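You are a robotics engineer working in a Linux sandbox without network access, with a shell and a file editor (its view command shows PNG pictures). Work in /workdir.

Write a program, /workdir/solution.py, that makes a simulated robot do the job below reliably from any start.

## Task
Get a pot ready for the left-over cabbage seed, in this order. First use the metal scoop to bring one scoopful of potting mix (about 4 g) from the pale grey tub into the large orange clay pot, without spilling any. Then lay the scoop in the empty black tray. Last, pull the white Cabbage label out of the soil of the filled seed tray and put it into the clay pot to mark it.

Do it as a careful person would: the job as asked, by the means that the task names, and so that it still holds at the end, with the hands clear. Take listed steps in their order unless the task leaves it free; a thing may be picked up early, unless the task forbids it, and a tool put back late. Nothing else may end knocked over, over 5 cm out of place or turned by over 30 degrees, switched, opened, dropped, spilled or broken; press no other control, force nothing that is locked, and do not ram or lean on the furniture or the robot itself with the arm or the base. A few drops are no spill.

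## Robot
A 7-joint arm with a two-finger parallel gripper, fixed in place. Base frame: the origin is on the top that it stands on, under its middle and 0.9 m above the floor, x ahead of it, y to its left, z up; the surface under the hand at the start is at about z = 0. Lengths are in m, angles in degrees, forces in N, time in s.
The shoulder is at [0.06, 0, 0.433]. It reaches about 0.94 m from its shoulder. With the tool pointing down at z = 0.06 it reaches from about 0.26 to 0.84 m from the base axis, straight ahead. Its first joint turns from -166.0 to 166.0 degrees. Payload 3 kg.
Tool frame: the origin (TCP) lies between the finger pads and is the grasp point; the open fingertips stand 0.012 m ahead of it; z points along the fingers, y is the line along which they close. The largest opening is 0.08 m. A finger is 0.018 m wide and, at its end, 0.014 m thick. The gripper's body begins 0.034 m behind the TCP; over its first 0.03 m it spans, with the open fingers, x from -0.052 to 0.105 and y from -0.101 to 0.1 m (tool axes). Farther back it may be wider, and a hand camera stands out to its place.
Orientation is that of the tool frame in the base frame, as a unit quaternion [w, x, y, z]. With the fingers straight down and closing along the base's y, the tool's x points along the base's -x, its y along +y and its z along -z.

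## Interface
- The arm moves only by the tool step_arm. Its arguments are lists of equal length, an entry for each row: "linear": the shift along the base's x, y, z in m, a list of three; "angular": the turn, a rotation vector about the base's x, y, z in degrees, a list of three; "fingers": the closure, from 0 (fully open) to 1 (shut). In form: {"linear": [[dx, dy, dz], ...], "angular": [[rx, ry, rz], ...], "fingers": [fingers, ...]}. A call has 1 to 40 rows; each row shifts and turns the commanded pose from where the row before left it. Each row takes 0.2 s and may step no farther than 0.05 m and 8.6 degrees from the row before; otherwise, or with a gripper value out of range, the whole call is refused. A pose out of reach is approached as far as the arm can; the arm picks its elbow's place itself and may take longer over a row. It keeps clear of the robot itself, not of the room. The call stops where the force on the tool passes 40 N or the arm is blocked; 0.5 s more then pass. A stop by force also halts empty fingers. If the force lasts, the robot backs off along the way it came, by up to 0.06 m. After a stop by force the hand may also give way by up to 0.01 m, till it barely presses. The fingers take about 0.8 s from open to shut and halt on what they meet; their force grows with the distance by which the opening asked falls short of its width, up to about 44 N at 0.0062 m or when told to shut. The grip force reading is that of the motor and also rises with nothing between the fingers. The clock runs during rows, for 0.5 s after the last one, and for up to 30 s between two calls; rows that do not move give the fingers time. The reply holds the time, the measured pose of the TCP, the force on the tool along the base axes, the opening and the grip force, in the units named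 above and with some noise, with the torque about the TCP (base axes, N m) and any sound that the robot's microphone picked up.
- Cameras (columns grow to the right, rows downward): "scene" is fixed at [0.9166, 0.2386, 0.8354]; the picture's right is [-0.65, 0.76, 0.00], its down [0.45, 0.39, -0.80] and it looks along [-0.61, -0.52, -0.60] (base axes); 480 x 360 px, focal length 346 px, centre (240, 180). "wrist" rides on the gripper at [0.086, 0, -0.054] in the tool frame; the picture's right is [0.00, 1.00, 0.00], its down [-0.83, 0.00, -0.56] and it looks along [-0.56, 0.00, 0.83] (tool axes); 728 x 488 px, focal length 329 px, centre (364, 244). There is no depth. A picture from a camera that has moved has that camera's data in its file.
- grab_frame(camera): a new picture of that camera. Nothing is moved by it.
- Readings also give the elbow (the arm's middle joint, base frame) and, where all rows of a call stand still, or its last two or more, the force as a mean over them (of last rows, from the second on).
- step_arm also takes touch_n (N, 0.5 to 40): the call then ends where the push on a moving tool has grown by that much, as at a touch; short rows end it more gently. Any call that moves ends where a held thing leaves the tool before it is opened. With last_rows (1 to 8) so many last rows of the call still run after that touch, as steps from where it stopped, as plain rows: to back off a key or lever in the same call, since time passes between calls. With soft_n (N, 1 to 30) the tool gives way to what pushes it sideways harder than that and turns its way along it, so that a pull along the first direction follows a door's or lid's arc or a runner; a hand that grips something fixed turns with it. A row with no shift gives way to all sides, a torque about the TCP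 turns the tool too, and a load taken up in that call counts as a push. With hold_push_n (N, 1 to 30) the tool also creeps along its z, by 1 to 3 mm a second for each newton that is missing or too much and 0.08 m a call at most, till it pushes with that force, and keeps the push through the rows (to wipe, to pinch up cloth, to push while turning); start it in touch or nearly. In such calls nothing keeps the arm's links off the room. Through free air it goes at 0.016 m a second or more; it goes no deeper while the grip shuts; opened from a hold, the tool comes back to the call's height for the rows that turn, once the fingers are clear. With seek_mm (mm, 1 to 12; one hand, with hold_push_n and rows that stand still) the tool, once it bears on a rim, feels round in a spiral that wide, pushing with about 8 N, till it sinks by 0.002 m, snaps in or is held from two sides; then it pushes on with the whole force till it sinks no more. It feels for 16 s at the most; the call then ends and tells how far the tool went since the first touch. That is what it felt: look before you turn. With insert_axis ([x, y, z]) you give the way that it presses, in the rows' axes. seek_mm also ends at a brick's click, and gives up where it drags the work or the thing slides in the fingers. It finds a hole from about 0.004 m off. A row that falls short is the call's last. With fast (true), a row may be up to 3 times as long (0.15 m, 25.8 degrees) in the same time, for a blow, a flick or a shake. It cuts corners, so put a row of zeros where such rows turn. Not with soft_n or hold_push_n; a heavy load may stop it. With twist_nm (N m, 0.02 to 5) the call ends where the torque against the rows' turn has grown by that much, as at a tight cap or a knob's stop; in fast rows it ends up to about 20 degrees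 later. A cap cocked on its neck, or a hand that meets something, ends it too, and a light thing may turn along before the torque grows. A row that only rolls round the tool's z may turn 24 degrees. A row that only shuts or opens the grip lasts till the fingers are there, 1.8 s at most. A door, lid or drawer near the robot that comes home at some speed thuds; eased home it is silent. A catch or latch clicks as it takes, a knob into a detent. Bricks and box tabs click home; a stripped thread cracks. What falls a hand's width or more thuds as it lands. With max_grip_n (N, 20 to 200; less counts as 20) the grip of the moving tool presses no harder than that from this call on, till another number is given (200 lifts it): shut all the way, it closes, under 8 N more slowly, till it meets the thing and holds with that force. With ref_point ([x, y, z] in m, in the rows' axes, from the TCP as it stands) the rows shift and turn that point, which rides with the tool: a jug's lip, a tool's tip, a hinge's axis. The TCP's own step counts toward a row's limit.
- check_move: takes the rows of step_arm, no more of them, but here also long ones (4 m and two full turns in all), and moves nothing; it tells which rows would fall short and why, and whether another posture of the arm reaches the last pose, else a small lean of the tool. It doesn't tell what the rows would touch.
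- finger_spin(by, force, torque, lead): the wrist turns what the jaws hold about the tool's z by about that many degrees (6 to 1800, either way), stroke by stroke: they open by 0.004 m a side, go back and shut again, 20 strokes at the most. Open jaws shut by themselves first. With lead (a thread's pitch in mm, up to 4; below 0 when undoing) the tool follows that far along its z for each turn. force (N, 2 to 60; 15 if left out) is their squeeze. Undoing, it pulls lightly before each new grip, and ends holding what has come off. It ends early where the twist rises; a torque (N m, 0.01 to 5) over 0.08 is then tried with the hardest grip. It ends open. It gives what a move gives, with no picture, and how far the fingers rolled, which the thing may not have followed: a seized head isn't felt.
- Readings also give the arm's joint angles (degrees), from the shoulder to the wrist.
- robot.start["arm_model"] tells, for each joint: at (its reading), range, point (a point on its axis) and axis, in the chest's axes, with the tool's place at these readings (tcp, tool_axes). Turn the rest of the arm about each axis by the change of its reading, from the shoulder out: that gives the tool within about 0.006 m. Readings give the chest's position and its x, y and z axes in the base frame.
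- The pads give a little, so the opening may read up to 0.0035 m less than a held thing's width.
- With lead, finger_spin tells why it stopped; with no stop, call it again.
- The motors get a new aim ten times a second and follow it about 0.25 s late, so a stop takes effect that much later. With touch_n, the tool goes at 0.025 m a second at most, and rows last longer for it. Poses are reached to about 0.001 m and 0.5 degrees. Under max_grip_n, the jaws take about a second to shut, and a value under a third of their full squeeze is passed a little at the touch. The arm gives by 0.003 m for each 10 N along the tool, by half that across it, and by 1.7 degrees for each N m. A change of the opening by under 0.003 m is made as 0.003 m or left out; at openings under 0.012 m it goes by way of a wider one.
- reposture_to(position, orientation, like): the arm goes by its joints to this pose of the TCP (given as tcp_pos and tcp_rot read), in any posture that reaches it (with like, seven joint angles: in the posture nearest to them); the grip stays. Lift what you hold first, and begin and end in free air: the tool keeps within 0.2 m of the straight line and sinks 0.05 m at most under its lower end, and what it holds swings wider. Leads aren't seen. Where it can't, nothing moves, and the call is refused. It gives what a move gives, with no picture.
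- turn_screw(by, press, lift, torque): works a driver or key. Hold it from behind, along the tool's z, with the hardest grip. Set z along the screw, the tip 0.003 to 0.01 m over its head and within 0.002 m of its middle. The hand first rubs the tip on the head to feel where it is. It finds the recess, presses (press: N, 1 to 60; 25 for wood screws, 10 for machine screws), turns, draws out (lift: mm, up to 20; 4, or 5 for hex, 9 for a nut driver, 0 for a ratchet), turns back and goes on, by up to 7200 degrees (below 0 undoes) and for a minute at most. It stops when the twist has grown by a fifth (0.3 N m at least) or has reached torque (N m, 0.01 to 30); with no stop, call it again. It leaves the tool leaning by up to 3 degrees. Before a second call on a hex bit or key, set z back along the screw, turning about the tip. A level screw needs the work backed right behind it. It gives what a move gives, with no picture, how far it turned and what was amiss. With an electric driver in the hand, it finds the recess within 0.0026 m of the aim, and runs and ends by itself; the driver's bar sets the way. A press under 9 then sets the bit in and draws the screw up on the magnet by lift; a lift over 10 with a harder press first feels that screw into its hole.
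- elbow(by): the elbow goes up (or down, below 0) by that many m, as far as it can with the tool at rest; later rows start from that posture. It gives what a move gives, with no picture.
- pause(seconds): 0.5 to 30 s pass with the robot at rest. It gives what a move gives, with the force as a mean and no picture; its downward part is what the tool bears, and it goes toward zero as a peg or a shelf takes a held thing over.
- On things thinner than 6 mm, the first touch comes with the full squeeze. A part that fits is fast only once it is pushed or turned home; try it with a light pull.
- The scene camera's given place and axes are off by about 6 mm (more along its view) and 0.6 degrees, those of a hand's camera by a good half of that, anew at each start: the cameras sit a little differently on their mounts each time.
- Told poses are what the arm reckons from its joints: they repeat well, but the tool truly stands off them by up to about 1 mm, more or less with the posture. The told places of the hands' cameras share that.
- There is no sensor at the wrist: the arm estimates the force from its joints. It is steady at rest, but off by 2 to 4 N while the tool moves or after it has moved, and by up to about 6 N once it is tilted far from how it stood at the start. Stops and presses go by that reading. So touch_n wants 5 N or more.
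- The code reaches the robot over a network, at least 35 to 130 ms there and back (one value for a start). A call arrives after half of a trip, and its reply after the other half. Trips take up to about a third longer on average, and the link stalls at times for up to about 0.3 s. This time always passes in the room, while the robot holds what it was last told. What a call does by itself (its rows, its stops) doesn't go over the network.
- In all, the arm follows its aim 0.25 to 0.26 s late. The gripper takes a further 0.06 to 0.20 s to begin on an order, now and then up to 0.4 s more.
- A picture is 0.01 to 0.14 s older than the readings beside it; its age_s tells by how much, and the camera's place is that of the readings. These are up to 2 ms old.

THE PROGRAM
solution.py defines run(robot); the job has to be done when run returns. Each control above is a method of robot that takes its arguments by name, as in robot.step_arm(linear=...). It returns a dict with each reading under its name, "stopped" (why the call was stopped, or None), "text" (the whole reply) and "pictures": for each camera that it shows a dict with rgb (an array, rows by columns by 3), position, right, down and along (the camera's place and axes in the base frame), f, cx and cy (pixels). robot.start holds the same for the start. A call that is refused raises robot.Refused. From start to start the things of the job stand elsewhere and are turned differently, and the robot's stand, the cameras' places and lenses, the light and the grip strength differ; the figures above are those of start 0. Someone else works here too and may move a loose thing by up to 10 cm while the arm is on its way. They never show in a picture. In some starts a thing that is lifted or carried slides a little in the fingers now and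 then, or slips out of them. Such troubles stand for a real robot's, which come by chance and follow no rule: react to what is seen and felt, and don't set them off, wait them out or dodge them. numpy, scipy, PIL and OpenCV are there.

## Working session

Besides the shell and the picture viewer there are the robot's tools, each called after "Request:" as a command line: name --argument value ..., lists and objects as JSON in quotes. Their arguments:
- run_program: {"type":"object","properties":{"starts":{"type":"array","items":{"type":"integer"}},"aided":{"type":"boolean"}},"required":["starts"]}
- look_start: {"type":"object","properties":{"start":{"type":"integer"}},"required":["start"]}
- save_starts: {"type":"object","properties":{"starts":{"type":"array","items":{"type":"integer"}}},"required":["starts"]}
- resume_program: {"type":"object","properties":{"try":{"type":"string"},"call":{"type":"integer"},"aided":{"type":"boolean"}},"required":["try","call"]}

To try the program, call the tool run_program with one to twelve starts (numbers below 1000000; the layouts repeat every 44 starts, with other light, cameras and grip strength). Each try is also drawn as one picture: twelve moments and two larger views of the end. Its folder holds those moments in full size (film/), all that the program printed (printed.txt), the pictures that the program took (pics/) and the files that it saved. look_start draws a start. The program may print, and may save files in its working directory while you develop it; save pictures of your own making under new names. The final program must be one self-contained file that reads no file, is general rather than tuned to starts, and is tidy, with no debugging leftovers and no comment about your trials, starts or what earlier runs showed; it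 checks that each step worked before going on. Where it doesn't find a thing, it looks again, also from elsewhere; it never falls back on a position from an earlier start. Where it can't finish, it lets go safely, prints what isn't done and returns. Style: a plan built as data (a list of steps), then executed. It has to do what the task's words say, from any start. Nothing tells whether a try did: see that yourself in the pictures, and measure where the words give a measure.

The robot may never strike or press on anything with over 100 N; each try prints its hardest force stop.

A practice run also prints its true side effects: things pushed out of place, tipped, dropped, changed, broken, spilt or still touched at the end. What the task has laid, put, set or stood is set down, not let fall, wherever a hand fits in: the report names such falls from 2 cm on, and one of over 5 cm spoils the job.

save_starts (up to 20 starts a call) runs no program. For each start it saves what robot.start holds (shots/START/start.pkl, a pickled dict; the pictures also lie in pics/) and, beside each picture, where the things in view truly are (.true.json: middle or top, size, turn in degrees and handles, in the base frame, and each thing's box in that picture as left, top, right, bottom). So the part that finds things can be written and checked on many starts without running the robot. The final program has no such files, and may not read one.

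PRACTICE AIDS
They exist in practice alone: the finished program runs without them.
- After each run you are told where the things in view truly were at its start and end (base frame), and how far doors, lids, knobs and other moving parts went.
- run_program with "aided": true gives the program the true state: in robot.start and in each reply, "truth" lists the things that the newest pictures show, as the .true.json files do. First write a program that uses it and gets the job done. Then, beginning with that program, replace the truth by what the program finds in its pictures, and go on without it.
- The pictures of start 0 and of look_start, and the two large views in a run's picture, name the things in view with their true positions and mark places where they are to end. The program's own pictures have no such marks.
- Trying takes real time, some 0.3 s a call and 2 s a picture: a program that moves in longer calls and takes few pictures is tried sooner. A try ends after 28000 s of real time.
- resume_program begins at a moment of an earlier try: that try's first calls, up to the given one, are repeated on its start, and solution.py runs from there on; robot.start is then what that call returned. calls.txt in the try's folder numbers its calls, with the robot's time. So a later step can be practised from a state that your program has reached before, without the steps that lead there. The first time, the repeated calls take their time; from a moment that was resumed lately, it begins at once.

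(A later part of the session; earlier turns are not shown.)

Request:
run_program --starts '[0,1,2,3,4,5,6,7,8,9,10,11]' --aided true

```text
start 0: the program ran to its end; ended at 37 s after 35 calls; force stops 0; side effects: none; picture: runs/016_start0/film.png
truly, at the start (base frame, m): potting scoop middle [0.328, 0.006, 0.021], turned 102.0 degrees; potting mix tub middle [0.397, -0.303, 0.056], turned -98.0 degrees; clay plant pot middle [0.376, -0.776, 0.07], turned 163.0 degrees; spare flat middle [0.09, -0.45, 0.029], turned -90.0 degrees; cabbage label middle [0.785, -0.512, 0.09], turned -81.0 degrees
truly, at the end (base frame, m): potting scoop middle [0.328, 0.006, 0.021], turned 102.0 degrees; potting mix tub middle [0.397, -0.303, 0.056], turned -98.0 degrees; clay plant pot middle [0.376, -0.776, 0.07], turned 163.0 degrees; spare flat middle [0.09, -0.45, 0.029], turned -90.0 degrees; cabbage label middle [0.785, -0.512, 0.09], turned -81.0 degrees; cabbage cell insert middle [0.702, -0.285, 0.043], turned -81.0 degrees; cabbage seed tray middle [0.702, -0.285, 0.029], turned -81.0 degrees
t 2.7 [0.3981, -0.4323, 0.5712] [-0.223, 0.425, 0.87, 0.11] [-53.6, 21.2, 2.1, 66.6, -0.5, 121.0, 0.5] F [1.1, 2.5, 1.7] w 0.08  
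t 3.8 [0.3981, -0.4323, 0.5712] [-0.224, 0.424, 0.871, 0.109] [-53.5, 21.2, 2.1, 66.5, -0.6, 121.1, 0.4] F [1.2, 2.6, 1.6] w 0.08  
SHOT survey
t 8.9 [-0.0539, -0.5369, 0.5706] [-0.155, 0.753, 0.609, 0.193] [-87.7, 21.9, -19.5, 66.9, 5.2, 120.9, -4.2] F [1.2, 0.7, 0.3] w 0.08  
t 10.1 [-0.0536, -0.5369, 0.5707] [-0.156, 0.752, 0.61, 0.193] [-87.7, 21.9, -19.5, 67.0, 5.1, 120.9, -4.2] F [1.4, 0.6, 0.2] w 0.08  
SHOT survey
t 18.8 [0.6084, -0.0179, 0.5709] [-0.25, 0.019, 0.968, 0.003] [-18.1, 22.4, 22.2, 66.6, -5.9, 121.3, 5.3] F [0.9, 0.3, -1.0] w 0.08  
t 19.9 [0.6081, -0.0184, 0.5713] [-0.25, 0.019, 0.968, 0.004] [-18.2, 22.3, 22.2, 66.7, -5.8, 121.3, 5.2] F [1.1, 0.6, -0.8] w 0.08  
SHOT survey
t 23.9 [0.4732, -0.0727, 0.2033] [-0.438, 0.22, 0.864, 0.112] [-30.6, 32.7, 16.2, 112.9, 4.2, 87.9, 13.7] F [0.6, 0.0, -0.2] w 0.08  
t 25.0 [0.4735, -0.0728, 0.2036] [-0.438, 0.219, 0.865, 0.112] [-30.6, 32.6, 16.2, 112.9, 4.2, 87.8, 13.7] F [0.7, 0.2, -0.3] w 0.08  
SHOT scoop
t 26.7 [0.4781, 0.0529, 0.2119] [-0.397, 0.147, 0.896, -0.132] [-12.7, 30.8, 21.5, 114.0, -9.2, 87.3, 34.4] F [0.4, 0.7, 0.2] w 0.08  
t 27.8 [0.4778, 0.0526, 0.2119] [-0.398, 0.148, 0.896, -0.13] [-12.8, 30.7, 21.5, 114.1, -9.1, 87.2, 34.3] F [-0.2, -0.4, 0.8] w 0.08  
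SHOT scoop
t 33.2 [0.7518, -0.4171, 0.3003] [0.146, 0.571, 0.801, -0.107] [-26.7, 48.4, -3.2, 69.5, -15.8, 47.8, 51.5] F [0.1, 1.3, -2.9] w 0.08  
t 34.3 [0.752, -0.4167, 0.3003] [0.146, 0.57, 0.801, -0.107] [-26.7, 48.4, -3.3, 69.5, -15.8, 47.7, 51.6] F [-0.1, 1.2, -3.2] w 0.08  
SHOT label
t 36.1 [0.7086, -0.446, 0.3] [0.17, 0.343, 0.922, -0.064] [-42.4, 41.7, 10.1, 83.7, -15.1, 34.9, 15.7] F [1.2, -1.0, -2.9] w 0.08  
t 37.2 [0.7088, -0.4459, 0.3] [0.17, 0.344, 0.921, -0.064] [-42.3, 41.8, 10.1, 83.7, -15.1, 34.9, 15.8] F [1.3, -0.9, -2.9] w 0.08  
SHOT label

start 1: the program ran to its end; ended at 41 s after 35 calls; force stops 0; side effects: none; picture: runs/016_start1/film.png
truly, at the start (base frame, m): potting scoop middle [0.211, 0.186, 0.021], turned -139.0 degrees; potting mix tub middle [0.579, 0.231, 0.056], turned 104.0 degrees; clay plant pot middle [0.901, 0.241, 0.07], turned -89.0 degrees; spare flat middle [0.6, -0.06, 0.029], turned 0.0 degrees; cabbage label middle [0.662, 0.635, 0.09], turned 9.0 degrees; cabbage cell insert middle [0.435, 0.552, 0.043], turned 9.0 degrees; cabbage seed tray middle [0.435, 0.552, 0.029], turned 9.0 degrees
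truly, at the end (base frame, m): potting scoop middle [0.211, 0.186, 0.021], turned -139.0 degrees; potting mix tub middle [0.579, 0.231, 0.056], turned 104.0 degrees; clay plant pot middle [0.901, 0.241, 0.07], turned -89.0 degrees; spare flat middle [0.6, -0.06, 0.029], turned 0.0 degrees; cabbage label middle [0.662, 0.635, 0.09], turned 9.0 degrees; cabbage cell insert middle [0.435, 0.552, 0.043], turned 9.0 degrees; cabbage seed tray middle [0.435, 0.552, 0.029], turned 9.0 degrees
t 3.4 [0.2419, 0.5182, 0.5708] [-0.203, -0.559, 0.791, -0.145] [65.3, 21.4, 7.4, 66.6, -2.0, 121.1, 1.8] F [-0.8, -0.3, -0.7] w 0.0799  
t 4.7 [0.2421, 0.5181, 0.5706] [-0.204, -0.558, 0.791, -0.145] [65.2, 21.4, 7.4, 66.5, -1.9, 121.1, 1.8] F [-1.3, 0.4, 0.8] w 0.0799  
SHOT survey
t 10.3 [0.5738, 0.1932, 0.5711] [-0.244, -0.173, 0.953, -0.044] [32.0, 21.7, -15.6, 66.7, 4.2, 121.0, -3.3] F [-0.3, -1.4, 1.9] w 0.0799  
t 11.5 [0.5738, 0.1932, 0.571] [-0.244, -0.173, 0.953, -0.045] [32.0, 21.7, -15.5, 66.7, 4.0, 121.0, -3.3] F [-0.3, -1.5, 1.8] w 0.0799  
SHOT survey
t 20.2 [-0.2194, 0.4726, 0.5706] [0.125, 0.842, -0.477, 0.218] [89.3, 27.1, 45.4, 65.9, -13.6, 122.8, 10.8] F [-2.5, -1.3, 0.0] w 0.0799  
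t 21.4 [-0.2196, 0.4726, 0.5712] [0.125, 0.842, -0.478, 0.218] [89.3, 27.1, 45.4, 65.7, -13.6, 122.9, 11.0] F [-3.6, -1.6, -1.6] w 0.0799  
SHOT survey
t 28.4 [0.3672, 0.2426, 0.2039] [-0.447, -0.159, 0.876, -0.081] [28.5, 28.3, 4.7, 118.7, 8.4, 86.3, 8.4] F [-3.3, 0.5, 0.9] w 0.0799  
t 29.7 [0.367, 0.2429, 0.2039] [-0.447, -0.16, 0.876, -0.083] [28.6, 28.3, 4.8, 118.7, 8.3, 86.3, 8.5] F [-3.4, 0.3, 1.0] w 0.0799  
SHOT scoop
t 31.5 [0.2745, 0.3288, 0.2117] [-0.306, -0.239, 0.876, -0.286] [46.5, 25.5, 11.0, 120.7, -4.5, 83.9, 30.7] F [-3.7, -0.9, 1.1] w 0.0799  
t 32.8 [0.275, 0.3284, 0.2113] [-0.307, -0.239, 0.876, -0.284] [46.4, 25.6, 11.0, 120.7, -4.4, 83.9, 30.5] F [-3.1, -1.3, 1.1] w 0.0799  
SHOT scoop
t 36.6 [0.5674, 0.6021, 0.2998] [0.18, -0.163, 0.97, 0.029] [51.0, 42.6, 0.5, 80.2, -17.8, 40.7, 44.1] F [0.1, -2.1, -0.5] w 0.0799  
t 37.8 [0.5669, 0.6022, 0.2999] [0.18, -0.163, 0.97, 0.029] [51.0, 42.5, 0.4, 80.4, -17.8, 40.5, 44.2] F [-0.1, -2.0, -0.1] w 0.0799  
SHOT label
t 39.8 [0.5955, 0.5586, 0.3008] [0.163, -0.408, 0.895, 0.074] [34.1, 39.7, 14.5, 88.0, -13.4, 33.0, 4.6] F [0.3, -1.1, -1.4] w 0.0799  
t 41.1 [0.5954, 0.5587, 0.3006] [0.163, -0.407, 0.895, 0.074] [34.2, 39.7, 14.4, 88.0, -13.5, 33.1, 4.8] F [0.1, -1.1, -1.2] w 0.0799  
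SHOT label

start 2: the program ran to its end; ended at 40 s after 35 calls; force stops 0; side effects: none; picture: runs/016_start2/film.png
truly, at the start (base frame, m): potting scoop middle [0.328, 0.262, 0.021], turned -38.0 degrees; potting mix tub middle [0.637, 0.194, 0.056], turned -14.0 degrees; clay plant pot middle [0.839, 0.257, 0.07], turned -78.0 degrees; spare flat middle [0.6, -0.06, 0.029], turned 0.0 degrees; cabbage label middle [0.662, 0.635, 0.09], turned 9.0 degrees; cabbage cell insert middle [0.435, 0.552, 0.043], turned 9.0 degrees; cabbage seed tray middle [0.435, 0.552, 0.029], turned 9.0 degrees
truly, at the end (base frame, m): potting scoop middle [0.328, 0.262, 0.021], turned -38.0 degrees; potting mix tub middle [0.637, 0.194, 0.056], turned -14.0 degrees; clay plant pot middle [0.839, 0.257, 0.07], turned -78.0 degrees; spare flat middle [0.6, -0.06, 0.029], turned 0.0 degrees; cabbage label middle [0.662, 0.635, 0.09], turned 9.0 degrees; cabbage cell insert middle [0.435, 0.552, 0.043], turned 9.0 degrees; cabbage seed tray middle [0.435, 0.552, 0.029], turned 9.0 degrees
t 3.2 [0.2898, 0.4986, 0.5715] [-0.212, -0.522, 0.815, -0.134] [62.7, 21.4, 3.4, 66.3, -0.7, 121.4, 0.7] F [-0.7, -0.6, -0.6] w 0.08  
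t 4.4 [0.2901, 0.4986, 0.5715] [-0.213, -0.521, 0.816, -0.133] [62.6, 21.5, 3.4, 66.2, -0.6, 121.5, 0.7] F [-0.6, -0.6, -0.3] w 0.08  
SHOT survey
t 9.7 [0.5894, 0.1439, 0.5708] [-0.249, -0.127, 0.96, -0.031] [28.9, 22.2, -18.9, 66.4, 5.3, 121.6, -4.0] F [-1.5, -2.1, -0.8] w 0.08  
t 10.9 [0.5894, 0.144, 0.571] [-0.249, -0.127, 0.96, -0.032] [28.9, 22.2, -18.9, 66.4, 5.2, 121.5, -4.0] F [-0.9, -1.8, -0.5] w 0.08  
SHOT survey
t 19.8 [-0.174, 0.4963, 0.5712] [0.133, 0.817, -0.519, 0.211] [96.3, 22.9, 26.3, 66.5, -7.3, 121.5, 5.9] F [0.2, -0.6, -0.5] w 0.08  
t 21.0 [-0.1738, 0.4964, 0.5715] [0.133, 0.817, -0.519, 0.211] [96.2, 23.0, 26.3, 66.4, -7.2, 121.6, 5.9] F [0.1, -0.1, -0.4] w 0.08  
SHOT survey
t 27.5 [0.4254, 0.3271, 0.2115] [-0.34, -0.485, 0.804, -0.057] [44.8, 32.4, -3.5, 105.6, 2.2, 82.4, -22.2] F [-1.4, -0.5, 0.4] w 0.08  
t 28.7 [0.4251, 0.3276, 0.2117] [-0.339, -0.486, 0.803, -0.058] [44.9, 32.3, -3.5, 105.6, 2.1, 82.4, -22.2] F [-1.4, -0.5, 0.4] w 0.08  
SHOT scoop
t 30.4 [0.3623, 0.3824, 0.206] [-0.298, -0.561, 0.739, -0.225] [57.5, 33.6, -1.1, 105.5, -11.8, 83.5, -12.1] F [0.2, -1.4, 0.1] w 0.08  
t 31.6 [0.3626, 0.3823, 0.2061] [-0.298, -0.561, 0.739, -0.224] [57.4, 33.5, -1.1, 105.5, -11.7, 83.5, -12.2] F [0.2, -1.5, 0.1] w 0.08  
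SHOT scoop
t 35.5 [0.5666, 0.6019, 0.3008] [0.177, -0.163, 0.97, 0.029] [60.8, 43.1, -12.3, 80.6, -4.9, 39.7, 37.2] F [0.0, -1.3, -0.5] w 0.08  
t 36.7 [0.5665, 0.6018, 0.3008] [0.178, -0.164, 0.97, 0.029] [60.8, 43.0, -12.3, 80.8, -4.9, 39.6, 37.1] F [-0.1, -1.3, -0.9] w 0.08  
SHOT label
t 38.7 [0.5957, 0.5588, 0.3011] [0.164, -0.409, 0.895, 0.074] [44.1, 38.7, 2.4, 88.2, -0.8, 32.4, -2.7] F [-1.0, -0.7, 2.0] w 0.08  
t 39.9 [0.5955, 0.5589, 0.3008] [0.164, -0.407, 0.896, 0.074] [44.2, 38.8, 2.4, 88.2, -0.8, 32.5, -2.6] F [-1.0, -0.7, 2.0] w 0.08  
SHOT label

start 3: the program ran to its end; ended at 39 s after 36 calls; force stops 0; side effects: none; picture: runs/016_start3/film.png
truly, at the start (base frame, m): potting scoop middle [0.289, 0.227, 0.021], turned 14.0 degrees; potting mix tub middle [0.593, 0.194, 0.056], turned 90.0 degrees; clay plant pot middle [0.813, 0.267, 0.07], turned 2.0 degrees; spare flat middle [0.6, -0.06, 0.029], turned 0.0 degrees
truly, at the end (base frame, m): potting scoop middle [0.289, 0.227, 0.021], turned 14.0 degrees; potting mix tub middle [0.593, 0.194, 0.056], turned 90.0 degrees; clay plant pot middle [0.813, 0.267, 0.07], turned 2.0 degrees; spare flat middle [0.6, -0.06, 0.029], turned 0.0 degrees; cabbage label middle [0.662, 0.635, 0.09], turned 9.0 degrees; cabbage cell insert middle [0.435, 0.552, 0.043], turned 9.0 degrees; cabbage seed tray middle [0.435, 0.552, 0.029], turned 9.0 degrees
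t 2.6 [0.5959, 0.121, 0.5702] [-0.25, -0.108, 0.962, -0.027] [11.4, 21.6, 1.8, 66.2, -0.4, 121.4, 0.3] F [2.3, -0.6, -2.4] w 0.0799  
t 3.8 [0.5956, 0.1207, 0.5705] [-0.248, -0.109, 0.962, -0.027] [11.4, 21.3, 1.8, 66.6, -0.4, 121.1, 0.3] F [2.0, -0.7, -2.2] w 0.0799  
SHOT survey
t 9.1 [0.4976, -0.3323, 0.5709] [-0.238, 0.309, 0.917, 0.081] [-23.0, 22.5, -19.7, 66.1, 5.4, 121.6, -4.3] F [1.0, -0.6, 0.4] w 0.0799  
t 10.3 [0.4976, -0.3324, 0.571] [-0.238, 0.309, 0.917, 0.08] [-23.0, 22.5, -19.7, 66.1, 5.3, 121.6, -4.4] F [0.9, -0.3, 0.0] w 0.0799  
SHOT survey
t 19.2 [0.3856, 0.4429, 0.5681] [-0.225, -0.435, 0.864, -0.115] [38.6, 22.8, 20.9, 66.3, -5.7, 121.6, 4.8] F [0.3, -0.7, -1.6] w 0.0799  
t 20.7 [0.3113, 0.4891, 0.5702] [-0.215, -0.503, 0.827, -0.133] [45.1, 23.4, 24.8, 65.7, -7.0, 122.0, 5.9] F [1.0, 0.2, -0.8] w 0.0799  
t 21.9 [0.3115, 0.4888, 0.5702] [-0.215, -0.502, 0.827, -0.133] [45.0, 23.3, 24.8, 65.8, -6.8, 122.0, 5.9] F [1.1, 0.0, -0.6] w 0.0799  
SHOT survey
t 25.9 [0.4512, 0.2722, 0.2028] [-0.45, -0.114, 0.884, -0.058] [21.7, 39.9, 8.9, 98.5, 7.7, 94.3, 13.4] F [0.6, 0.9, -1.0] w 0.0799  
t 27.1 [0.451, 0.2722, 0.2026] [-0.45, -0.115, 0.884, -0.059] [21.8, 39.9, 8.9, 98.6, 7.7, 94.3, 13.4] F [0.9, 0.9, -0.5] w 0.0799  
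SHOT scoop
t 29.1 [0.3678, 0.3661, 0.2109] [-0.32, -0.196, 0.886, -0.27] [40.4, 37.6, 11.7, 99.8, -6.9, 93.1, 30.8] F [0.7, 1.0, -3.0] w 0.0799  
t 30.2 [0.3679, 0.366, 0.2109] [-0.321, -0.197, 0.886, -0.269] [40.3, 37.6, 11.7, 99.8, -6.8, 93.1, 30.7] F [1.7, -0.1, -2.9] w 0.0799  
SHOT scoop
t 34.3 [0.567, 0.6026, 0.2996] [0.179, -0.161, 0.97, 0.031] [47.4, 42.9, 5.3, 79.9, -22.1, 41.4, 46.5] F [-1.8, 0.4, -0.7] w 0.0799  
t 35.5 [0.567, 0.6026, 0.2997] [0.179, -0.161, 0.97, 0.03] [47.4, 42.9, 5.2, 79.9, -22.1, 41.3, 46.5] F [-0.2, 0.6, -0.7] w 0.0799  
SHOT label
t 37.4 [0.6427, 0.552, 0.2779] [0.022, -0.082, 0.97, 0.229] [23.6, 50.7, 24.2, 75.1, 3.6, 40.1, 24.6] F [-0.5, 0.3, 0.1] w 0.0799  
t 38.6 [0.6428, 0.5519, 0.2782] [0.022, -0.081, 0.97, 0.228] [23.6, 50.7, 24.1, 75.1, 3.6, 40.1, 24.7] F [0.0, 0.4, -0.1] w 0.0799  
SHOT label

start 4: the program ran to its end; ended at 36 s after 36 calls; force stops 0; side effects: none; picture: runs/016_start4/film.png
truly, at the start (base frame, m): potting scoop middle [0.317, 0.277, 0.021], turned -120.0 degrees; potting mix tub middle [0.5, 0.27, 0.056], turned 0.0 degrees; clay plant pot middle [0.874, 0.356, 0.07], turned 125.0 degrees; spare flat middle [0.55, -0.01, 0.029], turned 0.0 degrees; cabbage label middle [0.612, 0.685, 0.09], turned 9.0 degrees
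truly, at the end (base frame, m): potting scoop middle [0.317, 0.277, 0.021], turned -120.0 degrees; potting mix tub middle [0.5, 0.27, 0.056], turned 0.0 degrees; clay plant pot middle [0.874, 0.356, 0.07], turned 125.0 degrees; spare flat middle [0.55, -0.01, 0.029], turned 0.0 degrees; cabbage label middle [0.612, 0.685, 0.09], turned 9.0 degrees; cabbage cell insert middle [0.385, 0.602, 0.043], turned 9.0 degrees; cabbage seed tray middle [0.385, 0.602, 0.029], turned 9.0 degrees
t 2.1 [0.5732, -0.1955, 0.5728] [-0.241, 0.177, 0.953, 0.045] [-21.0, 20.9, 0.2, 66.9, 0.0, 120.7, 0.1] F [-0.6, 0.4, -0.3] w 0.08  
t 3.2 [0.573, -0.1956, 0.5718] [-0.243, 0.175, 0.953, 0.045] [-21.0, 21.0, 0.2, 66.7, 0.0, 120.9, 0.0] F [-0.5, 0.5, -0.3] w 0.08  
SHOT survey
t 8.5 [0.2394, -0.5188, 0.572] [-0.202, 0.563, 0.789, 0.143] [-54.2, 22.3, -22.9, 66.7, 6.0, 121.1, -5.0] F [0.6, -0.5, -0.3] w 0.08  
t 9.6 [0.2396, -0.5187, 0.5719] [-0.202, 0.562, 0.79, 0.142] [-54.2, 22.3, -22.9, 66.7, 5.9, 121.1, -5.0] F [0.5, -0.4, -0.1] w 0.08  
SHOT survey
t 18.3 [0.5755, 0.1883, 0.57] [-0.248, -0.166, 0.953, -0.046] [8.8, 22.0, 15.5, 66.4, -4.2, 121.4, 3.7] F [0.6, -1.7, -1.0] w 0.08  
t 19.6 [0.5393, 0.2675, 0.572] [-0.241, -0.243, 0.937, -0.064] [15.2, 22.2, 19.3, 66.3, -5.3, 121.5, 4.4] F [1.0, 0.2, -1.2] w 0.08  
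t 20.7 [0.5396, 0.2671, 0.5719] [-0.241, -0.242, 0.938, -0.063] [15.1, 22.2, 19.3, 66.3, -5.2, 121.5, 4.4] F [1.3, -0.1, -1.0] w 0.08  
SHOT survey
t 24.5 [0.4838, 0.2662, 0.2046] [-0.452, 0.027, 0.891, 0.011] [9.2, 41.4, 16.5, 97.7, 12.8, 90.7, 24.4] F [0.1, 0.8, -1.8] w 0.08  
t 25.6 [0.4839, 0.2663, 0.2043] [-0.451, 0.026, 0.892, 0.01] [9.2, 41.4, 16.5, 97.7, 12.7, 90.6, 24.4] F [0.2, 0.5, -1.9] w 0.08  
SHOT scoop
t 27.7 [0.3987, 0.3769, 0.2324] [-0.226, 0.161, 0.933, -0.228] [32.7, 31.2, 14.4, 104.9, 0.0, 81.5, 67.2] F [1.1, -0.6, -1.1] w 0.08  
t 28.8 [0.3988, 0.3769, 0.2325] [-0.227, 0.161, 0.933, -0.227] [32.6, 31.2, 14.5, 104.9, 0.1, 81.5, 67.1] F [1.1, -0.7, -1.1] w 0.08  
SHOT scoop
t 31.6 [0.5524, 0.6214, 0.2799] [0.083, 0.173, 0.957, 0.216] [43.1, 43.1, 9.9, 87.4, -5.5, 23.5, 73.8] F [0.4, -0.5, -0.5] w 0.08  
t 32.7 [0.5524, 0.6214, 0.2803] [0.083, 0.174, 0.957, 0.217] [43.1, 43.1, 9.9, 87.4, -5.5, 23.4, 73.8] F [-0.2, -0.9, 0.0] w 0.08  
SHOT label
t 34.5 [0.5921, 0.6, 0.28] [0.023, -0.084, 0.969, 0.23] [26.0, 50.5, 27.6, 77.5, -2.3, 36.9, 32.7] F [0.1, -0.8, -0.6] w 0.08  
t 35.5 [0.592, 0.6002, 0.2802] [0.024, -0.082, 0.969, 0.23] [26.1, 50.4, 27.5, 77.5, -2.3, 36.8, 32.8] F [0.2, -1.0, -0.4] w 0.08  
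SHOT label

start 5: the program ran to its end; ended at 38 s after 35 calls; force stops 0; side effects: none; picture: runs/016_start5/film.png
truly, at the start (base frame, m): potting scoop middle [0.329, 0.274, 0.021], turned 170.0 degrees; potting mix tub middle [0.546, 0.182, 0.056], turned -7.0 degrees; clay plant pot middle [0.856, 0.268, 0.07], turned 53.0 degrees; spare flat middle [0.6, -0.06, 0.029], turned 0.0 degrees; cabbage label middle [0.662, 0.635, 0.09], turned 9.0 degrees
truly, at the end (base frame, m): potting scoop middle [0.329, 0.274, 0.021], turned 170.0 degrees; potting mix tub middle [0.546, 0.182, 0.056], turned -7.0 degrees; clay plant pot middle [0.856, 0.268, 0.07], turned 53.0 degrees; spare flat middle [0.6, -0.06, 0.029], turned 0.0 degrees; cabbage label middle [0.662, 0.635, 0.09], turned 9.0 degrees; cabbage cell insert middle [0.435, 0.552, 0.043], turned 9.0 degrees; cabbage seed tray middle [0.435, 0.552, 0.029], turned 9.0 degrees
t 2.8 [0.3146, 0.4863, 0.5709] [-0.215, -0.502, 0.828, -0.129] [62.6, 21.3, -0.5, 66.5, 0.2, 121.1, -0.2] F [-1.3, 0.6, 1.1] w 0.08  
t 4.1 [0.3146, 0.4863, 0.5709] [-0.215, -0.501, 0.829, -0.128] [62.6, 21.3, -0.5, 66.5, 0.3, 121.2, -0.1] F [-1.1, 0.4, 1.1] w 0.08  
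SHOT survey
t 9.4 [0.5964, 0.1166, 0.5715] [-0.251, -0.103, 0.962, -0.028] [28.7, 22.8, -22.7, 66.0, 6.1, 121.9, -5.0] F [-0.5, -0.3, 1.3] w 0.08  
t 10.7 [0.5963, 0.1171, 0.5715] [-0.25, -0.103, 0.962, -0.029] [28.7, 22.8, -22.7, 66.0, 6.0, 121.9, -5.0] F [-0.6, -0.2, 1.6] w 0.08  
SHOT survey
t 18.0 [-0.1496, 0.5076, 0.5709] [0.139, 0.804, -0.539, 0.207] [97.2, 22.3, 20.9, 66.5, -5.5, 121.3, 4.7] F [-2.4, 1.1, 1.0] w 0.08  
t 19.2 [-0.1494, 0.5077, 0.5712] [0.139, 0.804, -0.539, 0.207] [97.2, 22.3, 20.9, 66.5, -5.5, 121.3, 4.7] F [-2.5, 1.2, 1.7] w 0.08  
SHOT survey
t 24.9 [0.4214, 0.3402, 0.2114] [-0.341, -0.493, 0.798, -0.06] [49.2, 33.5, -6.9, 103.9, 4.0, 83.4, -23.4] F [-0.8, 1.2, 2.4] w 0.08  
t 26.1 [0.4217, 0.3403, 0.2117] [-0.34, -0.494, 0.798, -0.061] [49.2, 33.5, -6.9, 103.9, 3.8, 83.4, -23.4] F [-1.3, 0.6, 2.0] w 0.08  
SHOT scoop
t 27.9 [0.3583, 0.3932, 0.2065] [-0.295, -0.567, 0.734, -0.229] [61.9, 34.5, -4.7, 103.9, -10.1, 84.0, -13.4] F [-1.3, -0.1, 1.1] w 0.08  
t 29.1 [0.3583, 0.3932, 0.2064] [-0.296, -0.567, 0.734, -0.228] [61.8, 34.5, -4.6, 103.9, -10.0, 84.0, -13.4] F [-1.3, -0.1, 1.2] w 0.08  
SHOT scoop
t 33.1 [0.5663, 0.6024, 0.3004] [0.177, -0.162, 0.97, 0.029] [63.6, 43.6, -16.0, 80.6, -1.1, 39.6, 35.3] F [-1.4, 0.0, -0.7] w 0.08  
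t 34.3 [0.5662, 0.6024, 0.3002] [0.178, -0.163, 0.97, 0.029] [63.7, 43.6, -16.0, 80.7, -1.1, 39.5, 35.3] F [-1.6, -0.1, -0.5] w 0.08  
SHOT label
t 36.2 [0.5959, 0.559, 0.2997] [0.167, -0.408, 0.894, 0.076] [46.9, 38.7, -0.9, 88.6, 3.0, 31.7, -5.1] F [-1.0, -0.6, -0.4] w 0.08  
t 37.5 [0.5958, 0.559, 0.2994] [0.167, -0.408, 0.895, 0.076] [46.9, 38.7, -1.0, 88.5, 3.0, 31.7, -4.9] F [-1.0, -0.7, -0.4] w 0.08  
SHOT label

start 6: the program ran to its end; ended at 48 s after 36 calls; force stops 0; side effects: none; picture: runs/016_start6/film.png
truly, at the start (base frame, m): potting scoop middle [0.324, 0.263, 0.021], turned -40.0 degrees; potting mix tub middle [0.566, 0.229, 0.056], turned -16.0 degrees; clay plant pot middle [0.882, 0.301, 0.07], turned -6.0 degrees; spare flat middle [0.6, -0.06, 0.029], turned 0.0 degrees; cabbage label middle [0.662, 0.635, 0.09], turned 9.0 degrees
truly, at the end (base frame, m): potting scoop middle [0.324, 0.263, 0.021], turned -40.0 degrees; potting mix tub middle [0.566, 0.229, 0.056], turned -16.0 degrees; clay plant pot middle [0.882, 0.301, 0.07], turned -6.0 degrees; spare flat middle [0.6, -0.06, 0.029], turned 0.0 degrees; cabbage label middle [0.662, 0.635, 0.09], turned 9.0 degrees; cabbage cell insert middle [0.435, 0.552, 0.043], turned 9.0 degrees; cabbage seed tray middle [0.435, 0.552, 0.029], turned 9.0 degrees
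t 3.8 [0.1921, 0.5332, 0.5707] [-0.196, -0.598, 0.762, -0.153] [74.2, 21.1, 2.6, 66.7, -0.7, 120.9, 0.4] F [0.0, -0.4, -2.6] w 0.08  
t 5.0 [0.1921, 0.5331, 0.5708] [-0.196, -0.598, 0.762, -0.153] [74.2, 21.2, 2.6, 66.7, -0.6, 121.0, 0.5] F [0.0, -0.6, -2.1] w 0.08  
SHOT survey
t 10.3 [0.553, 0.2414, 0.5706] [-0.243, -0.222, 0.943, -0.056] [40.5, 22.1, -19.8, 66.6, 5.2, 121.3, -4.7] F [0.3, -1.3, 0.1] w 0.08  
t 11.5 [0.5528, 0.2419, 0.5707] [-0.243, -0.223, 0.942, -0.057] [40.6, 22.1, -19.8, 66.6, 5.1, 121.3, -4.7] F [0.3, -1.1, 0.1] w 0.08  
SHOT survey
t 20.8 [0.1802, 0.2127, 0.957] [0.186, -0.454, 0.871, 0.005] [42.0, -23.9, 12.9, 56.4, -4.9, 127.3, -4.0] F [-1.0, -1.5, 0.0] w 0.08  
t 26.2 [-0.2646, 0.4425, 0.5709] [0.112, 0.864, -0.437, 0.223] [89.2, 30.2, 55.5, 65.8, -17.8, 123.6, 14.2] F [0.3, -0.8, -2.2] w 0.08  
t 27.3 [-0.2642, 0.4427, 0.5711] [0.112, 0.864, -0.437, 0.222] [89.2, 30.1, 55.5, 65.8, -17.8, 123.5, 14.2] F [0.3, -0.8, -2.2] w 0.08  
SHOT survey
t 35.9 [0.4836, 0.2635, 0.2107] [-0.415, 0.271, 0.866, -0.073] [18.5, 36.0, 5.0, 102.8, 20.4, 86.5, 48.7] F [0.1, -0.5, 0.7] w 0.08  
t 37.1 [0.4835, 0.2636, 0.2109] [-0.415, 0.27, 0.866, -0.074] [18.6, 35.9, 4.9, 102.8, 20.3, 86.5, 48.6] F [0.0, -0.2, 0.7] w 0.08  
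SHOT scoop
t 39.0 [0.4107, 0.3621, 0.2307] [-0.233, 0.177, 0.93, -0.221] [36.5, 30.3, 7.6, 105.6, 3.3, 81.1, 64.5] F [0.1, -1.9, -1.1] w 0.08  
t 40.2 [0.4108, 0.3623, 0.2306] [-0.233, 0.177, 0.93, -0.221] [36.6, 30.3, 7.6, 105.6, 3.3, 81.1, 64.4] F [-0.2, -1.4, -0.9] w 0.08  
SHOT scoop
t 43.3 [0.6021, 0.5722, 0.2792] [0.081, 0.172, 0.958, 0.214] [39.4, 42.3, 8.2, 88.3, 2.6, 24.0, 62.4] F [0.8, -1.4, -2.2] w 0.08  
t 44.5 [0.6021, 0.5718, 0.279] [0.082, 0.171, 0.958, 0.215] [39.3, 42.3, 8.2, 88.5, 2.6, 23.7, 62.4] F [1.0, -0.9, -2.3] w 0.08  
SHOT label
t 46.4 [0.6423, 0.5512, 0.2791] [0.022, -0.084, 0.969, 0.231] [23.6, 50.4, 24.0, 75.5, 4.4, 39.9, 23.9] F [-0.3, -1.4, 0.5] w 0.08  
t 47.6 [0.6418, 0.5514, 0.279] [0.023, -0.083, 0.969, 0.23] [23.6, 50.3, 24.0, 75.7, 4.4, 39.7, 24.0] F [0.3, -1.1, 0.2] w 0.08  
SHOT label

start 7: the program ran to its end; ended at 38 s after 35 calls; force stops 0; side effects: none; picture: runs/016_start7/film.png
truly, at the start (base frame, m): potting scoop middle [0.196, 0.154, 0.021], turned 116.0 degrees; potting mix tub middle [0.576, 0.241, 0.056], turned 18.0 degrees; clay plant pot middle [0.865, 0.239, 0.07], turned 110.0 degrees; spare flat middle [0.6, -0.06, 0.029], turned 0.0 degrees; cabbage label middle [0.662, 0.635, 0.09], turned 9.0 degrees
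truly, at the end (base frame, m): potting scoop middle [0.196, 0.154, 0.021], turned 116.0 degrees; potting mix tub middle [0.576, 0.241, 0.056], turned 18.0 degrees; clay plant pot middle [0.865, 0.239, 0.07], turned 110.0 degrees; spare flat middle [0.6, -0.06, 0.029], turned 0.0 degrees; cabbage label middle [0.662, 0.635, 0.09], turned 9.0 degrees; cabbage cell insert middle [0.435, 0.552, 0.043], turned 9.0 degrees; cabbage seed tray middle [0.435, 0.552, 0.029], turned 9.0 degrees
t 3.0 [0.4177, 0.4167, 0.5715] [-0.226, -0.406, 0.879, -0.105] [47.0, 21.4, 3.3, 66.3, -1.1, 121.3, 0.6] F [1.0, 2.5, -0.7] w 0.08  
t 4.2 [0.4176, 0.4168, 0.5714] [-0.227, -0.405, 0.879, -0.105] [47.0, 21.5, 3.3, 66.2, -1.0, 121.4, 0.6] F [0.8, 2.8, -0.5] w 0.08  
SHOT survey
t 9.5 [0.6093, -0.0056, 0.571] [-0.25, 0.004, 0.968, 0.003] [11.4, 22.1, -16.5, 66.2, 4.5, 121.4, -3.7] F [-1.4, 4.2, -0.6] w 0.08  
t 10.7 [0.6093, -0.0054, 0.5711] [-0.25, 0.004, 0.968, 0.002] [11.4, 22.1, -16.5, 66.2, 4.4, 121.4, -3.7] F [-1.2, 4.4, -0.7] w 0.08  
SHOT survey
t 18.1 [-0.03, 0.5418, 0.5707] [0.16, 0.738, -0.626, 0.192] [81.7, 22.9, 24.6, 66.2, -7.0, 121.6, 5.5] F [0.8, 1.0, -0.7] w 0.08  
t 19.3 [-0.0295, 0.5418, 0.571] [0.161, 0.738, -0.627, 0.192] [81.6, 22.9, 24.6, 66.3, -6.8, 121.6, 5.5] F [1.1, 1.8, -0.2] w 0.08  
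SHOT survey
t 24.6 [0.3259, 0.2417, 0.2114] [-0.415, -0.512, 0.751, -0.049] [40.2, 20.9, 1.7, 127.9, 0.2, 80.6, -26.6] F [0.4, 2.7, -0.4] w 0.08  
t 25.8 [0.3257, 0.2419, 0.2114] [-0.415, -0.512, 0.75, -0.051] [40.3, 20.9, 1.8, 127.9, 0.1, 80.6, -26.5] F [0.5, 2.9, -0.2] w 0.08  
SHOT scoop
t 28.4 [0.2275, 0.318, 0.2031] [-0.349, -0.566, 0.69, -0.286] [59.5, 24.6, 7.7, 125.5, -11.7, 83.9, -3.3] F [1.5, 1.9, -1.5] w 0.08  
t 29.5 [0.2276, 0.3181, 0.2032] [-0.349, -0.566, 0.69, -0.286] [59.5, 24.5, 7.7, 125.5, -11.8, 83.9, -3.3] F [1.5, 2.4, -1.4] w 0.08  
SHOT scoop
t 34.0 [0.568, 0.6027, 0.3] [0.179, -0.162, 0.97, 0.029] [56.0, 42.9, -6.2, 80.2, -11.1, 40.0, 40.6] F [0.9, 0.7, 2.3] w 0.08  
t 35.2 [0.568, 0.6027, 0.3] [0.179, -0.162, 0.97, 0.029] [56.0, 42.9, -6.1, 80.2, -11.1, 40.0, 40.6] F [0.7, 0.7, 2.2] w 0.08  
SHOT label
t 37.1 [0.5963, 0.5597, 0.3003] [0.163, -0.408, 0.895, 0.073] [39.4, 39.3, 8.1, 87.7, -7.1, 32.8, 1.0] F [0.1, 3.0, 0.5] w 0.08  
t 38.3 [0.5962, 0.5599, 0.3002] [0.164, -0.408, 0.895, 0.072] [39.5, 39.3, 8.1, 87.7, -7.1, 32.8, 1.1] F [0.0, 3.0, 0.6] w 0.08  
SHOT label

start 8: the program ran to its end; ended at 40 s after 35 calls; force stops 0; side effects: none; picture: runs/016_start8/film.png
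truly, at the start (base frame, m): potting scoop middle [0.237, 0.031, 0.021], turned 130.0 degrees; potting mix tub middle [0.394, -0.267, 0.056], turned 9.0 degrees; clay plant pot middle [0.382, -0.676, 0.07], turned -171.0 degrees; spare flat middle [0.09, -0.45, 0.029], turned -90.0 degrees; cabbage cell insert middle [0.702, -0.285, 0.043], turned -81.0 degrees
truly, at the end (base frame, m): potting scoop middle [0.237, 0.031, 0.021], turned 130.0 degrees; potting mix tub middle [0.394, -0.267, 0.056], turned 9.0 degrees; clay plant pot middle [0.382, -0.676, 0.07], turned -171.0 degrees; spare flat middle [0.09, -0.45, 0.029], turned -90.0 degrees; cabbage label middle [0.785, -0.512, 0.09], turned -81.0 degrees; cabbage cell insert middle [0.702, -0.285, 0.043], turned -81.0 degrees; cabbage seed tray middle [0.702, -0.285, 0.029], turned -81.0 degrees
t 3.5 [0.5225, -0.2961, 0.5708] [-0.24, 0.272, 0.929, 0.07] [-8.4, 24.3, -34.0, 66.2, 9.6, 121.8, -7.8] F [-0.7, 0.9, 0.4] w 0.08  
t 4.6 [0.5226, -0.2961, 0.5708] [-0.24, 0.272, 0.929, 0.069] [-8.4, 24.4, -34.0, 66.2, 9.5, 121.9, -7.9] F [-0.7, 0.9, 0.0] w 0.08  
SHOT survey
t 9.1 [0.1297, -0.5446, 0.5709] [-0.188, 0.639, 0.727, 0.165] [-47.8, 28.9, -51.6, 65.8, 16.0, 123.3, -13.0] F [0.8, 2.3, 1.1] w 0.08  
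t 10.3 [0.131, -0.5451, 0.571] [-0.188, 0.639, 0.727, 0.163] [-47.7, 29.0, -51.5, 65.6, 16.0, 123.3, -13.0] F [-0.9, 3.1, 0.5] w 0.08  
SHOT survey
t 19.4 [0.5837, 0.1635, 0.5706] [-0.247, -0.146, 0.957, -0.038] [26.2, 21.5, -12.1, 66.7, 3.1, 121.0, -2.6] F [-1.0, -0.2, -1.2] w 0.08  
t 20.6 [0.5838, 0.1632, 0.5706] [-0.247, -0.145, 0.957, -0.037] [26.2, 21.5, -12.1, 66.7, 3.2, 121.0, -2.5] F [-1.0, -0.5, -1.2] w 0.08  
SHOT survey
t 24.7 [0.3917, 0.0154, 0.2116] [-0.408, -0.231, 0.878, 0.092] [17.7, 18.3, -15.0, 133.4, 4.2, 78.6, -30.9] F [-0.4, 1.9, -0.6] w 0.08  
t 25.9 [0.3921, 0.0156, 0.212] [-0.408, -0.231, 0.879, 0.092] [17.8, 18.2, -15.0, 133.4, 4.1, 78.6, -30.8] F [-0.2, 1.8, -0.4] w 0.08  
SHOT scoop
t 27.8 [0.3634, 0.1382, 0.2032] [-0.424, -0.306, 0.838, -0.155] [37.2, 21.4, -7.6, 131.0, -6.5, 80.8, -7.2] F [-0.5, -1.0, -2.6] w 0.08  
t 28.9 [0.3636, 0.1379, 0.2033] [-0.425, -0.306, 0.838, -0.154] [37.1, 21.4, -7.7, 131.0, -6.4, 80.8, -7.3] F [-0.7, -1.4, -2.6] w 0.08  
SHOT scoop
t 36.0 [0.7524, -0.4172, 0.2997] [0.148, 0.57, 0.801, -0.105] [-5.0, 54.7, -36.7, 69.5, 19.3, 47.9, 35.3] F [-0.8, -1.8, -0.1] w 0.08  
t 37.2 [0.7522, -0.4177, 0.2998] [0.148, 0.57, 0.801, -0.106] [-5.0, 54.7, -36.8, 69.5, 19.3, 47.8, 35.3] F [-0.5, -1.9, -1.2] w 0.08  
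SHOT label
t 39.1 [0.7095, -0.4482, 0.2713] [0.223, 0.341, 0.91, -0.08] [-16.4, 45.2, -21.0, 88.2, 23.8, 22.9, -6.7] F [-0.6, -0.4, 0.7] w 0.08  
t 40.2 [0.7097, -0.448, 0.2712] [0.222, 0.342, 0.91, -0.08] [-16.3, 45.3, -21.0, 88.1, 23.8, 23.0, -6.6] F [-0.6, -0.4, 0.8] w 0.08  
SHOT label

start 9: the program ran to its end; ended at 42 s after 36 calls; force stops 0; side effects: none; picture: runs/016_start9/film.png
truly, at the start (base frame, m): potting scoop middle [0.227, -0.066, 0.021], turned 68.0 degrees; potting mix tub middle [0.602, 0.123, 0.056], turned 93.0 degrees; clay plant pot middle [0.864, 0.256, 0.07], turned 40.0 degrees; spare flat middle [0.6, -0.11, 0.029], turned 0.0 degrees; cabbage label middle [0.662, 0.585, 0.09], turned 9.0 degrees
truly, at the end (base frame, m): potting scoop middle [0.227, -0.066, 0.021], turned 68.0 degrees; potting mix tub middle [0.602, 0.123, 0.056], turned 93.0 degrees; clay plant pot middle [0.864, 0.256, 0.07], turned 40.0 degrees; spare flat middle [0.6, -0.11, 0.029], turned 0.0 degrees; cabbage label middle [0.662, 0.585, 0.09], turned 9.0 degrees; cabbage cell insert middle [0.435, 0.502, 0.043], turned 9.0 degrees; cabbage seed tray middle [0.435, 0.502, 0.029], turned 9.0 degrees
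t 2.5 [0.6092, -0.0036, 0.5706] [-0.25, 0.002, 0.968, 0.003] [-2.7, 21.4, 3.0, 66.4, -0.6, 121.2, 0.5] F [0.3, 0.5, 0.4] w 0.08  
t 3.6 [0.6092, -0.0035, 0.5707] [-0.25, 0.002, 0.968, 0.002] [-2.6, 21.4, 3.0, 66.3, -0.6, 121.3, 0.5] F [0.3, 0.7, 0.5] w 0.08  
SHOT survey
t 8.8 [0.4105, -0.4231, 0.5712] [-0.227, 0.411, 0.876, 0.107] [-36.4, 22.5, -19.4, 66.0, 5.2, 121.7, -4.3] F [0.5, 0.6, -0.4] w 0.08  
t 9.9 [0.4107, -0.4228, 0.5712] [-0.228, 0.411, 0.876, 0.106] [-36.3, 22.5, -19.3, 66.0, 5.1, 121.7, -4.3] F [0.2, 0.5, -0.2] w 0.08  
SHOT survey
t 18.6 [0.4772, 0.3577, 0.5685] [-0.238, -0.337, 0.907, -0.089] [26.2, 22.7, 20.0, 66.2, -5.5, 121.6, 4.4] F [0.1, 1.4, 0.0] w 0.08  
t 20.0 [0.4157, 0.4185, 0.5706] [-0.225, -0.407, 0.879, -0.107] [32.5, 22.7, 23.8, 66.4, -6.7, 121.4, 5.2] F [0.7, 0.5, 0.3] w 0.08  
t 21.1 [0.4158, 0.4184, 0.5706] [-0.226, -0.407, 0.879, -0.106] [32.5, 22.7, 23.8, 66.4, -6.6, 121.4, 5.3] F [0.1, 0.1, 0.7] w 0.08  
SHOT survey
t 28.1 [0.3526, -0.1582, 0.2115] [-0.368, 0.01, 0.908, 0.199] [-18.8, 18.0, -9.6, 133.4, 2.8, 78.4, -29.9] F [-0.6, 0.4, -0.4] w 0.08  
t 29.2 [0.3527, -0.158, 0.2116] [-0.368, 0.01, 0.908, 0.198] [-18.7, 17.9, -9.6, 133.4, 2.7, 78.4, -29.8] F [-0.3, 0.4, -0.3] w 0.08  
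SHOT scoop
t 30.9 [0.3905, -0.0386, 0.2028] [-0.453, -0.067, 0.888, -0.036] [-0.8, 21.4, -0.9, 130.8, -8.4, 81.3, -4.9] F [0.3, 1.7, -1.8] w 0.08  
t 31.9 [0.3912, -0.0387, 0.203] [-0.451, -0.067, 0.889, -0.034] [-0.9, 21.4, -0.9, 130.7, -8.2, 81.3, -5.2] F [-0.7, 2.6, -1.4] w 0.08  
SHOT scoop
t 37.5 [0.6024, 0.5231, 0.2795] [0.083, 0.171, 0.958, 0.214] [35.6, 36.7, 9.1, 98.2, 6.1, 20.0, 56.8] F [-0.1, -0.2, -1.8] w 0.08  
t 38.6 [0.6022, 0.523, 0.2793] [0.083, 0.171, 0.958, 0.215] [35.5, 36.7, 9.2, 98.3, 6.1, 20.0, 56.7] F [-0.6, -0.4, -1.5] w 0.08  
SHOT label
t 40.4 [0.6423, 0.502, 0.2793] [0.024, -0.085, 0.969, 0.232] [18.2, 44.4, 25.1, 86.3, 7.7, 36.3, 18.6] F [-0.4, 1.3, 0.0] w 0.08  
t 41.5 [0.6424, 0.5018, 0.2793] [0.024, -0.084, 0.969, 0.232] [18.2, 44.3, 25.0, 86.3, 7.7, 36.3, 18.7] F [-0.4, 1.3, -0.1] w 0.08  
SHOT label

start 10: the program ran to its end; ended at 37 s after 36 calls; force stops 0; side effects: none; picture: runs/016_start10/film.png
truly, at the start (base frame, m): potting scoop middle [0.286, -0.025, 0.021], turned 18.0 degrees; potting mix tub middle [0.485, -0.263, 0.056], turned -57.0 degrees; clay plant pot middle [0.745, -0.457, 0.07], turned 109.0 degrees; spare flat middle [0.311, -0.467, 0.029], turned -45.0 degrees; cabbage label middle [0.847, -0.019, 0.09], turned -36.0 degrees
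truly, at the end (base frame, m): potting scoop middle [0.286, -0.025, 0.021], turned 18.0 degrees; potting mix tub middle [0.485, -0.263, 0.056], turned -57.0 degrees; clay plant pot middle [0.745, -0.457, 0.07], turned 109.0 degrees; spare flat middle [0.311, -0.467, 0.029], turned -45.0 degrees; cabbage label middle [0.847, -0.019, 0.09], turned -36.0 degrees; cabbage cell insert middle [0.627, 0.083, 0.043], turned -36.0 degrees; cabbage seed tray middle [0.627, 0.083, 0.029], turned -36.0 degrees
t 3.5 [0.4279, -0.4082, 0.5712] [-0.228, 0.393, 0.885, 0.103] [-22.0, 25.0, -37.0, 65.9, 10.7, 122.2, -8.8] F [-1.4, 2.7, 0.7] w 0.0801  
t 4.6 [0.4278, -0.4081, 0.5712] [-0.229, 0.392, 0.885, 0.103] [-22.0, 25.2, -37.0, 65.8, 10.7, 122.4, -8.9] F [-1.6, 2.9, 1.0] w 0.0801  
SHOT survey
t 9.1 [-0.0165, -0.5433, 0.5709] [-0.164, 0.731, 0.635, 0.189] [-61.6, 29.9, -54.4, 65.8, 17.3, 123.6, -13.9] F [-1.1, 1.2, -0.4] w 0.0801  
t 10.2 [-0.0166, -0.5432, 0.571] [-0.165, 0.731, 0.635, 0.188] [-61.5, 29.8, -54.4, 65.8, 17.1, 123.5, -14.0] F [-1.1, 1.3, -0.3] w 0.0801  
SHOT survey
t 19.0 [0.6096, -0.0254, 0.5677] [-0.254, 0.023, 0.967, 0.007] [10.9, 22.7, -18.8, 66.1, 5.2, 121.6, -4.1] F [-1.0, 1.0, -0.8] w 0.0801  
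t 20.0 [0.6097, 0.0189, 0.571] [-0.248, -0.017, 0.969, -0.003] [14.0, 21.9, -16.5, 66.4, 4.5, 121.1, -3.7] F [-0.8, 1.4, 0.0] w 0.0801  
t 21.1 [0.6097, 0.0186, 0.571] [-0.248, -0.017, 0.969, -0.003] [14.0, 21.9, -16.6, 66.5, 4.6, 121.1, -3.7] F [-0.8, 1.1, -0.2] w 0.0801  
SHOT survey
t 25.0 [0.4342, -0.0807, 0.2115] [-0.39, -0.11, 0.902, 0.148] [5.0, 24.9, -17.8, 122.9, 6.7, 83.0, -32.5] F [-1.5, 1.9, 0.6] w 0.0801  
t 26.1 [0.4344, -0.0806, 0.2117] [-0.39, -0.11, 0.902, 0.147] [5.0, 24.9, -17.8, 122.9, 6.7, 83.0, -32.5] F [-1.5, 1.6, 0.4] w 0.0801  
SHOT scoop
t 28.0 [0.4394, 0.0451, 0.2037] [-0.443, -0.188, 0.871, -0.094] [22.6, 27.4, -10.9, 120.9, -6.1, 85.0, -10.3] F [-2.9, -0.2, -2.1] w 0.0801  
t 29.1 [0.4395, 0.045, 0.2037] [-0.443, -0.187, 0.872, -0.093] [22.5, 27.4, -10.9, 120.9, -6.0, 85.0, -10.4] F [-2.9, -0.1, -1.8] w 0.0801  
SHOT scoop
t 32.5 [0.7958, 0.0501, 0.2793] [0.07, -0.111, 0.967, -0.219] [23.7, 41.4, -19.4, 86.4, -17.5, 48.2, 7.6] F [0.0, -1.1, -2.7] w 0.0801  
t 33.6 [0.7958, 0.0501, 0.2793] [0.07, -0.111, 0.967, -0.218] [23.7, 41.4, -19.4, 86.5, -17.5, 48.1, 7.6] F [0.2, -1.1, -2.6] w 0.0801  
SHOT label
t 35.6 [0.7847, -0.0345, 0.2901] [0.127, -0.119, 0.985, 0.016] [-2.0, 33.3, -1.5, 96.4, 8.7, 36.5, -23.3] F [0.2, 0.3, -2.0] w 0.0801  
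t 36.7 [0.7848, -0.0347, 0.29] [0.127, -0.119, 0.985, 0.015] [-1.9, 33.4, -1.6, 96.4, 8.6, 36.5, -23.1] F [0.0, 0.1, -1.5] w 0.0801  
SHOT label

start 11: the program ran to its end; ended at 41 s after 36 calls; force stops 0; side effects: none; picture: runs/016_start11/film.png
truly, at the start (base frame, m): potting scoop middle [0.226, -0.116, 0.021], turned 19.0 degrees; potting mix tub middle [0.551, -0.358, 0.056], turned 30.0 degrees; clay plant pot middle [0.693, -0.502, 0.07], turned 33.0 degrees; spare flat middle [0.382, -0.537, 0.029], turned -45.0 degrees; cabbage label middle [0.917, -0.089, 0.09], turned -36.0 degrees; cabbage cell insert middle [0.698, 0.012, 0.043], turned -36.0 degrees; cabbage seed tray middle [0.698, 0.012, 0.029], turned -36.0 degrees
truly, at the end (base frame, m): potting scoop middle [0.226, -0.116, 0.021], turned 19.0 degrees; potting mix tub middle [0.551, -0.358, 0.056], turned 30.0 degrees; clay plant pot middle [0.693, -0.502, 0.07], turned 33.0 degrees; spare flat middle [0.382, -0.537, 0.029], turned -45.0 degrees; cabbage label middle [0.917, -0.089, 0.09], turned -36.0 degrees; cabbage cell insert middle [0.698, 0.012, 0.043], turned -36.0 degrees; cabbage seed tray middle [0.698, 0.012, 0.029], turned -36.0 degrees
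t 2.5 [0.6086, 0.014, 0.5715] [-0.249, -0.011, 0.969, -0.004] [4.0, 21.2, -3.4, 66.6, 0.9, 121.1, -0.5] F [-0.2, -0.3, -0.5] w 0.08  
t 3.7 [0.6086, 0.0138, 0.5712] [-0.249, -0.01, 0.968, -0.004] [3.9, 21.3, -3.4, 66.5, 0.9, 121.2, -0.5] F [-0.3, -0.4, -0.6] w 0.08  
SHOT survey
t 8.9 [0.424, -0.4115, 0.5709] [-0.229, 0.398, 0.882, 0.104] [-30.8, 23.0, -24.6, 66.0, 6.9, 121.8, -5.4] F [-0.2, -0.2, 0.4] w 0.08  
t 10.1 [0.4239, -0.4115, 0.571] [-0.229, 0.398, 0.882, 0.103] [-30.8, 23.0, -24.6, 66.0, 6.8, 121.8, -5.4] F [-0.3, -0.1, 0.5] w 0.08  
SHOT survey
t 18.9 [0.438, 0.3984, 0.5665] [-0.234, -0.38, 0.889, -0.101] [33.5, 22.4, 17.9, 66.7, -4.8, 121.3, 4.1] F [-0.5, -0.3, 0.2] w 0.08  
t 19.9 [0.4019, 0.429, 0.5708] [-0.224, -0.42, 0.872, -0.111] [36.9, 22.2, 20.1, 66.6, -5.5, 121.4, 4.5] F [0.5, -0.3, 0.7] w 0.08  
t 21.0 [0.4018, 0.429, 0.5708] [-0.225, -0.42, 0.873, -0.11] [36.9, 22.2, 20.1, 66.6, -5.4, 121.4, 4.5] F [0.7, -0.5, 0.4] w 0.08  
SHOT survey
t 29.5 [0.3281, -0.2358, 0.2111] [-0.342, 0.117, 0.901, 0.241] [-21.2, 22.0, -20.4, 128.4, 6.7, 80.7, -33.1] F [0.4, 0.1, 0.4] w 0.08  
t 30.7 [0.328, -0.2359, 0.2113] [-0.342, 0.116, 0.901, 0.24] [-21.2, 22.0, -20.4, 128.4, 6.6, 80.7, -33.0] F [0.4, 0.2, 0.3] w 0.08  
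SHOT scoop
t 32.5 [0.3923, -0.1278, 0.2032] [-0.451, 0.038, 0.891, 0.016] [-3.0, 24.4, -12.9, 126.5, -5.2, 82.4, -9.3] F [-0.5, 0.1, 0.4] w 0.08  
t 33.7 [0.3925, -0.1282, 0.2028] [-0.451, 0.039, 0.891, 0.017] [-3.1, 24.5, -12.9, 126.4, -5.1, 82.4, -9.4] F [0.0, 0.2, 0.5] w 0.08  
SHOT scoop
t 36.9 [0.8261, -0.0466, 0.3002] [0.177, 0.224, 0.958, -0.041] [7.8, 38.9, -12.5, 88.7, -1.8, 34.2, 26.9] F [-0.9, -1.3, -1.3] w 0.08  
t 38.1 [0.8261, -0.0463, 0.3001] [0.178, 0.223, 0.958, -0.04] [7.8, 38.8, -12.5, 88.8, -1.7, 33.9, 26.8] F [-1.1, -1.6, -0.3] w 0.08  
SHOT label
t 39.9 [0.8172, -0.0972, 0.3004] [0.183, -0.034, 0.983, 0.007] [-10.9, 36.9, 3.8, 91.4, 4.1, 31.1, -15.4] F [-1.4, -0.4, 0.1] w 0.08  
t 41.1 [0.817, -0.097, 0.2999] [0.183, -0.032, 0.983, 0.006] [-10.8, 37.0, 3.7, 91.4, 4.1, 31.1, -15.2] F [-1.2, -0.5, -0.2] w 0.08  
SHOT label
```

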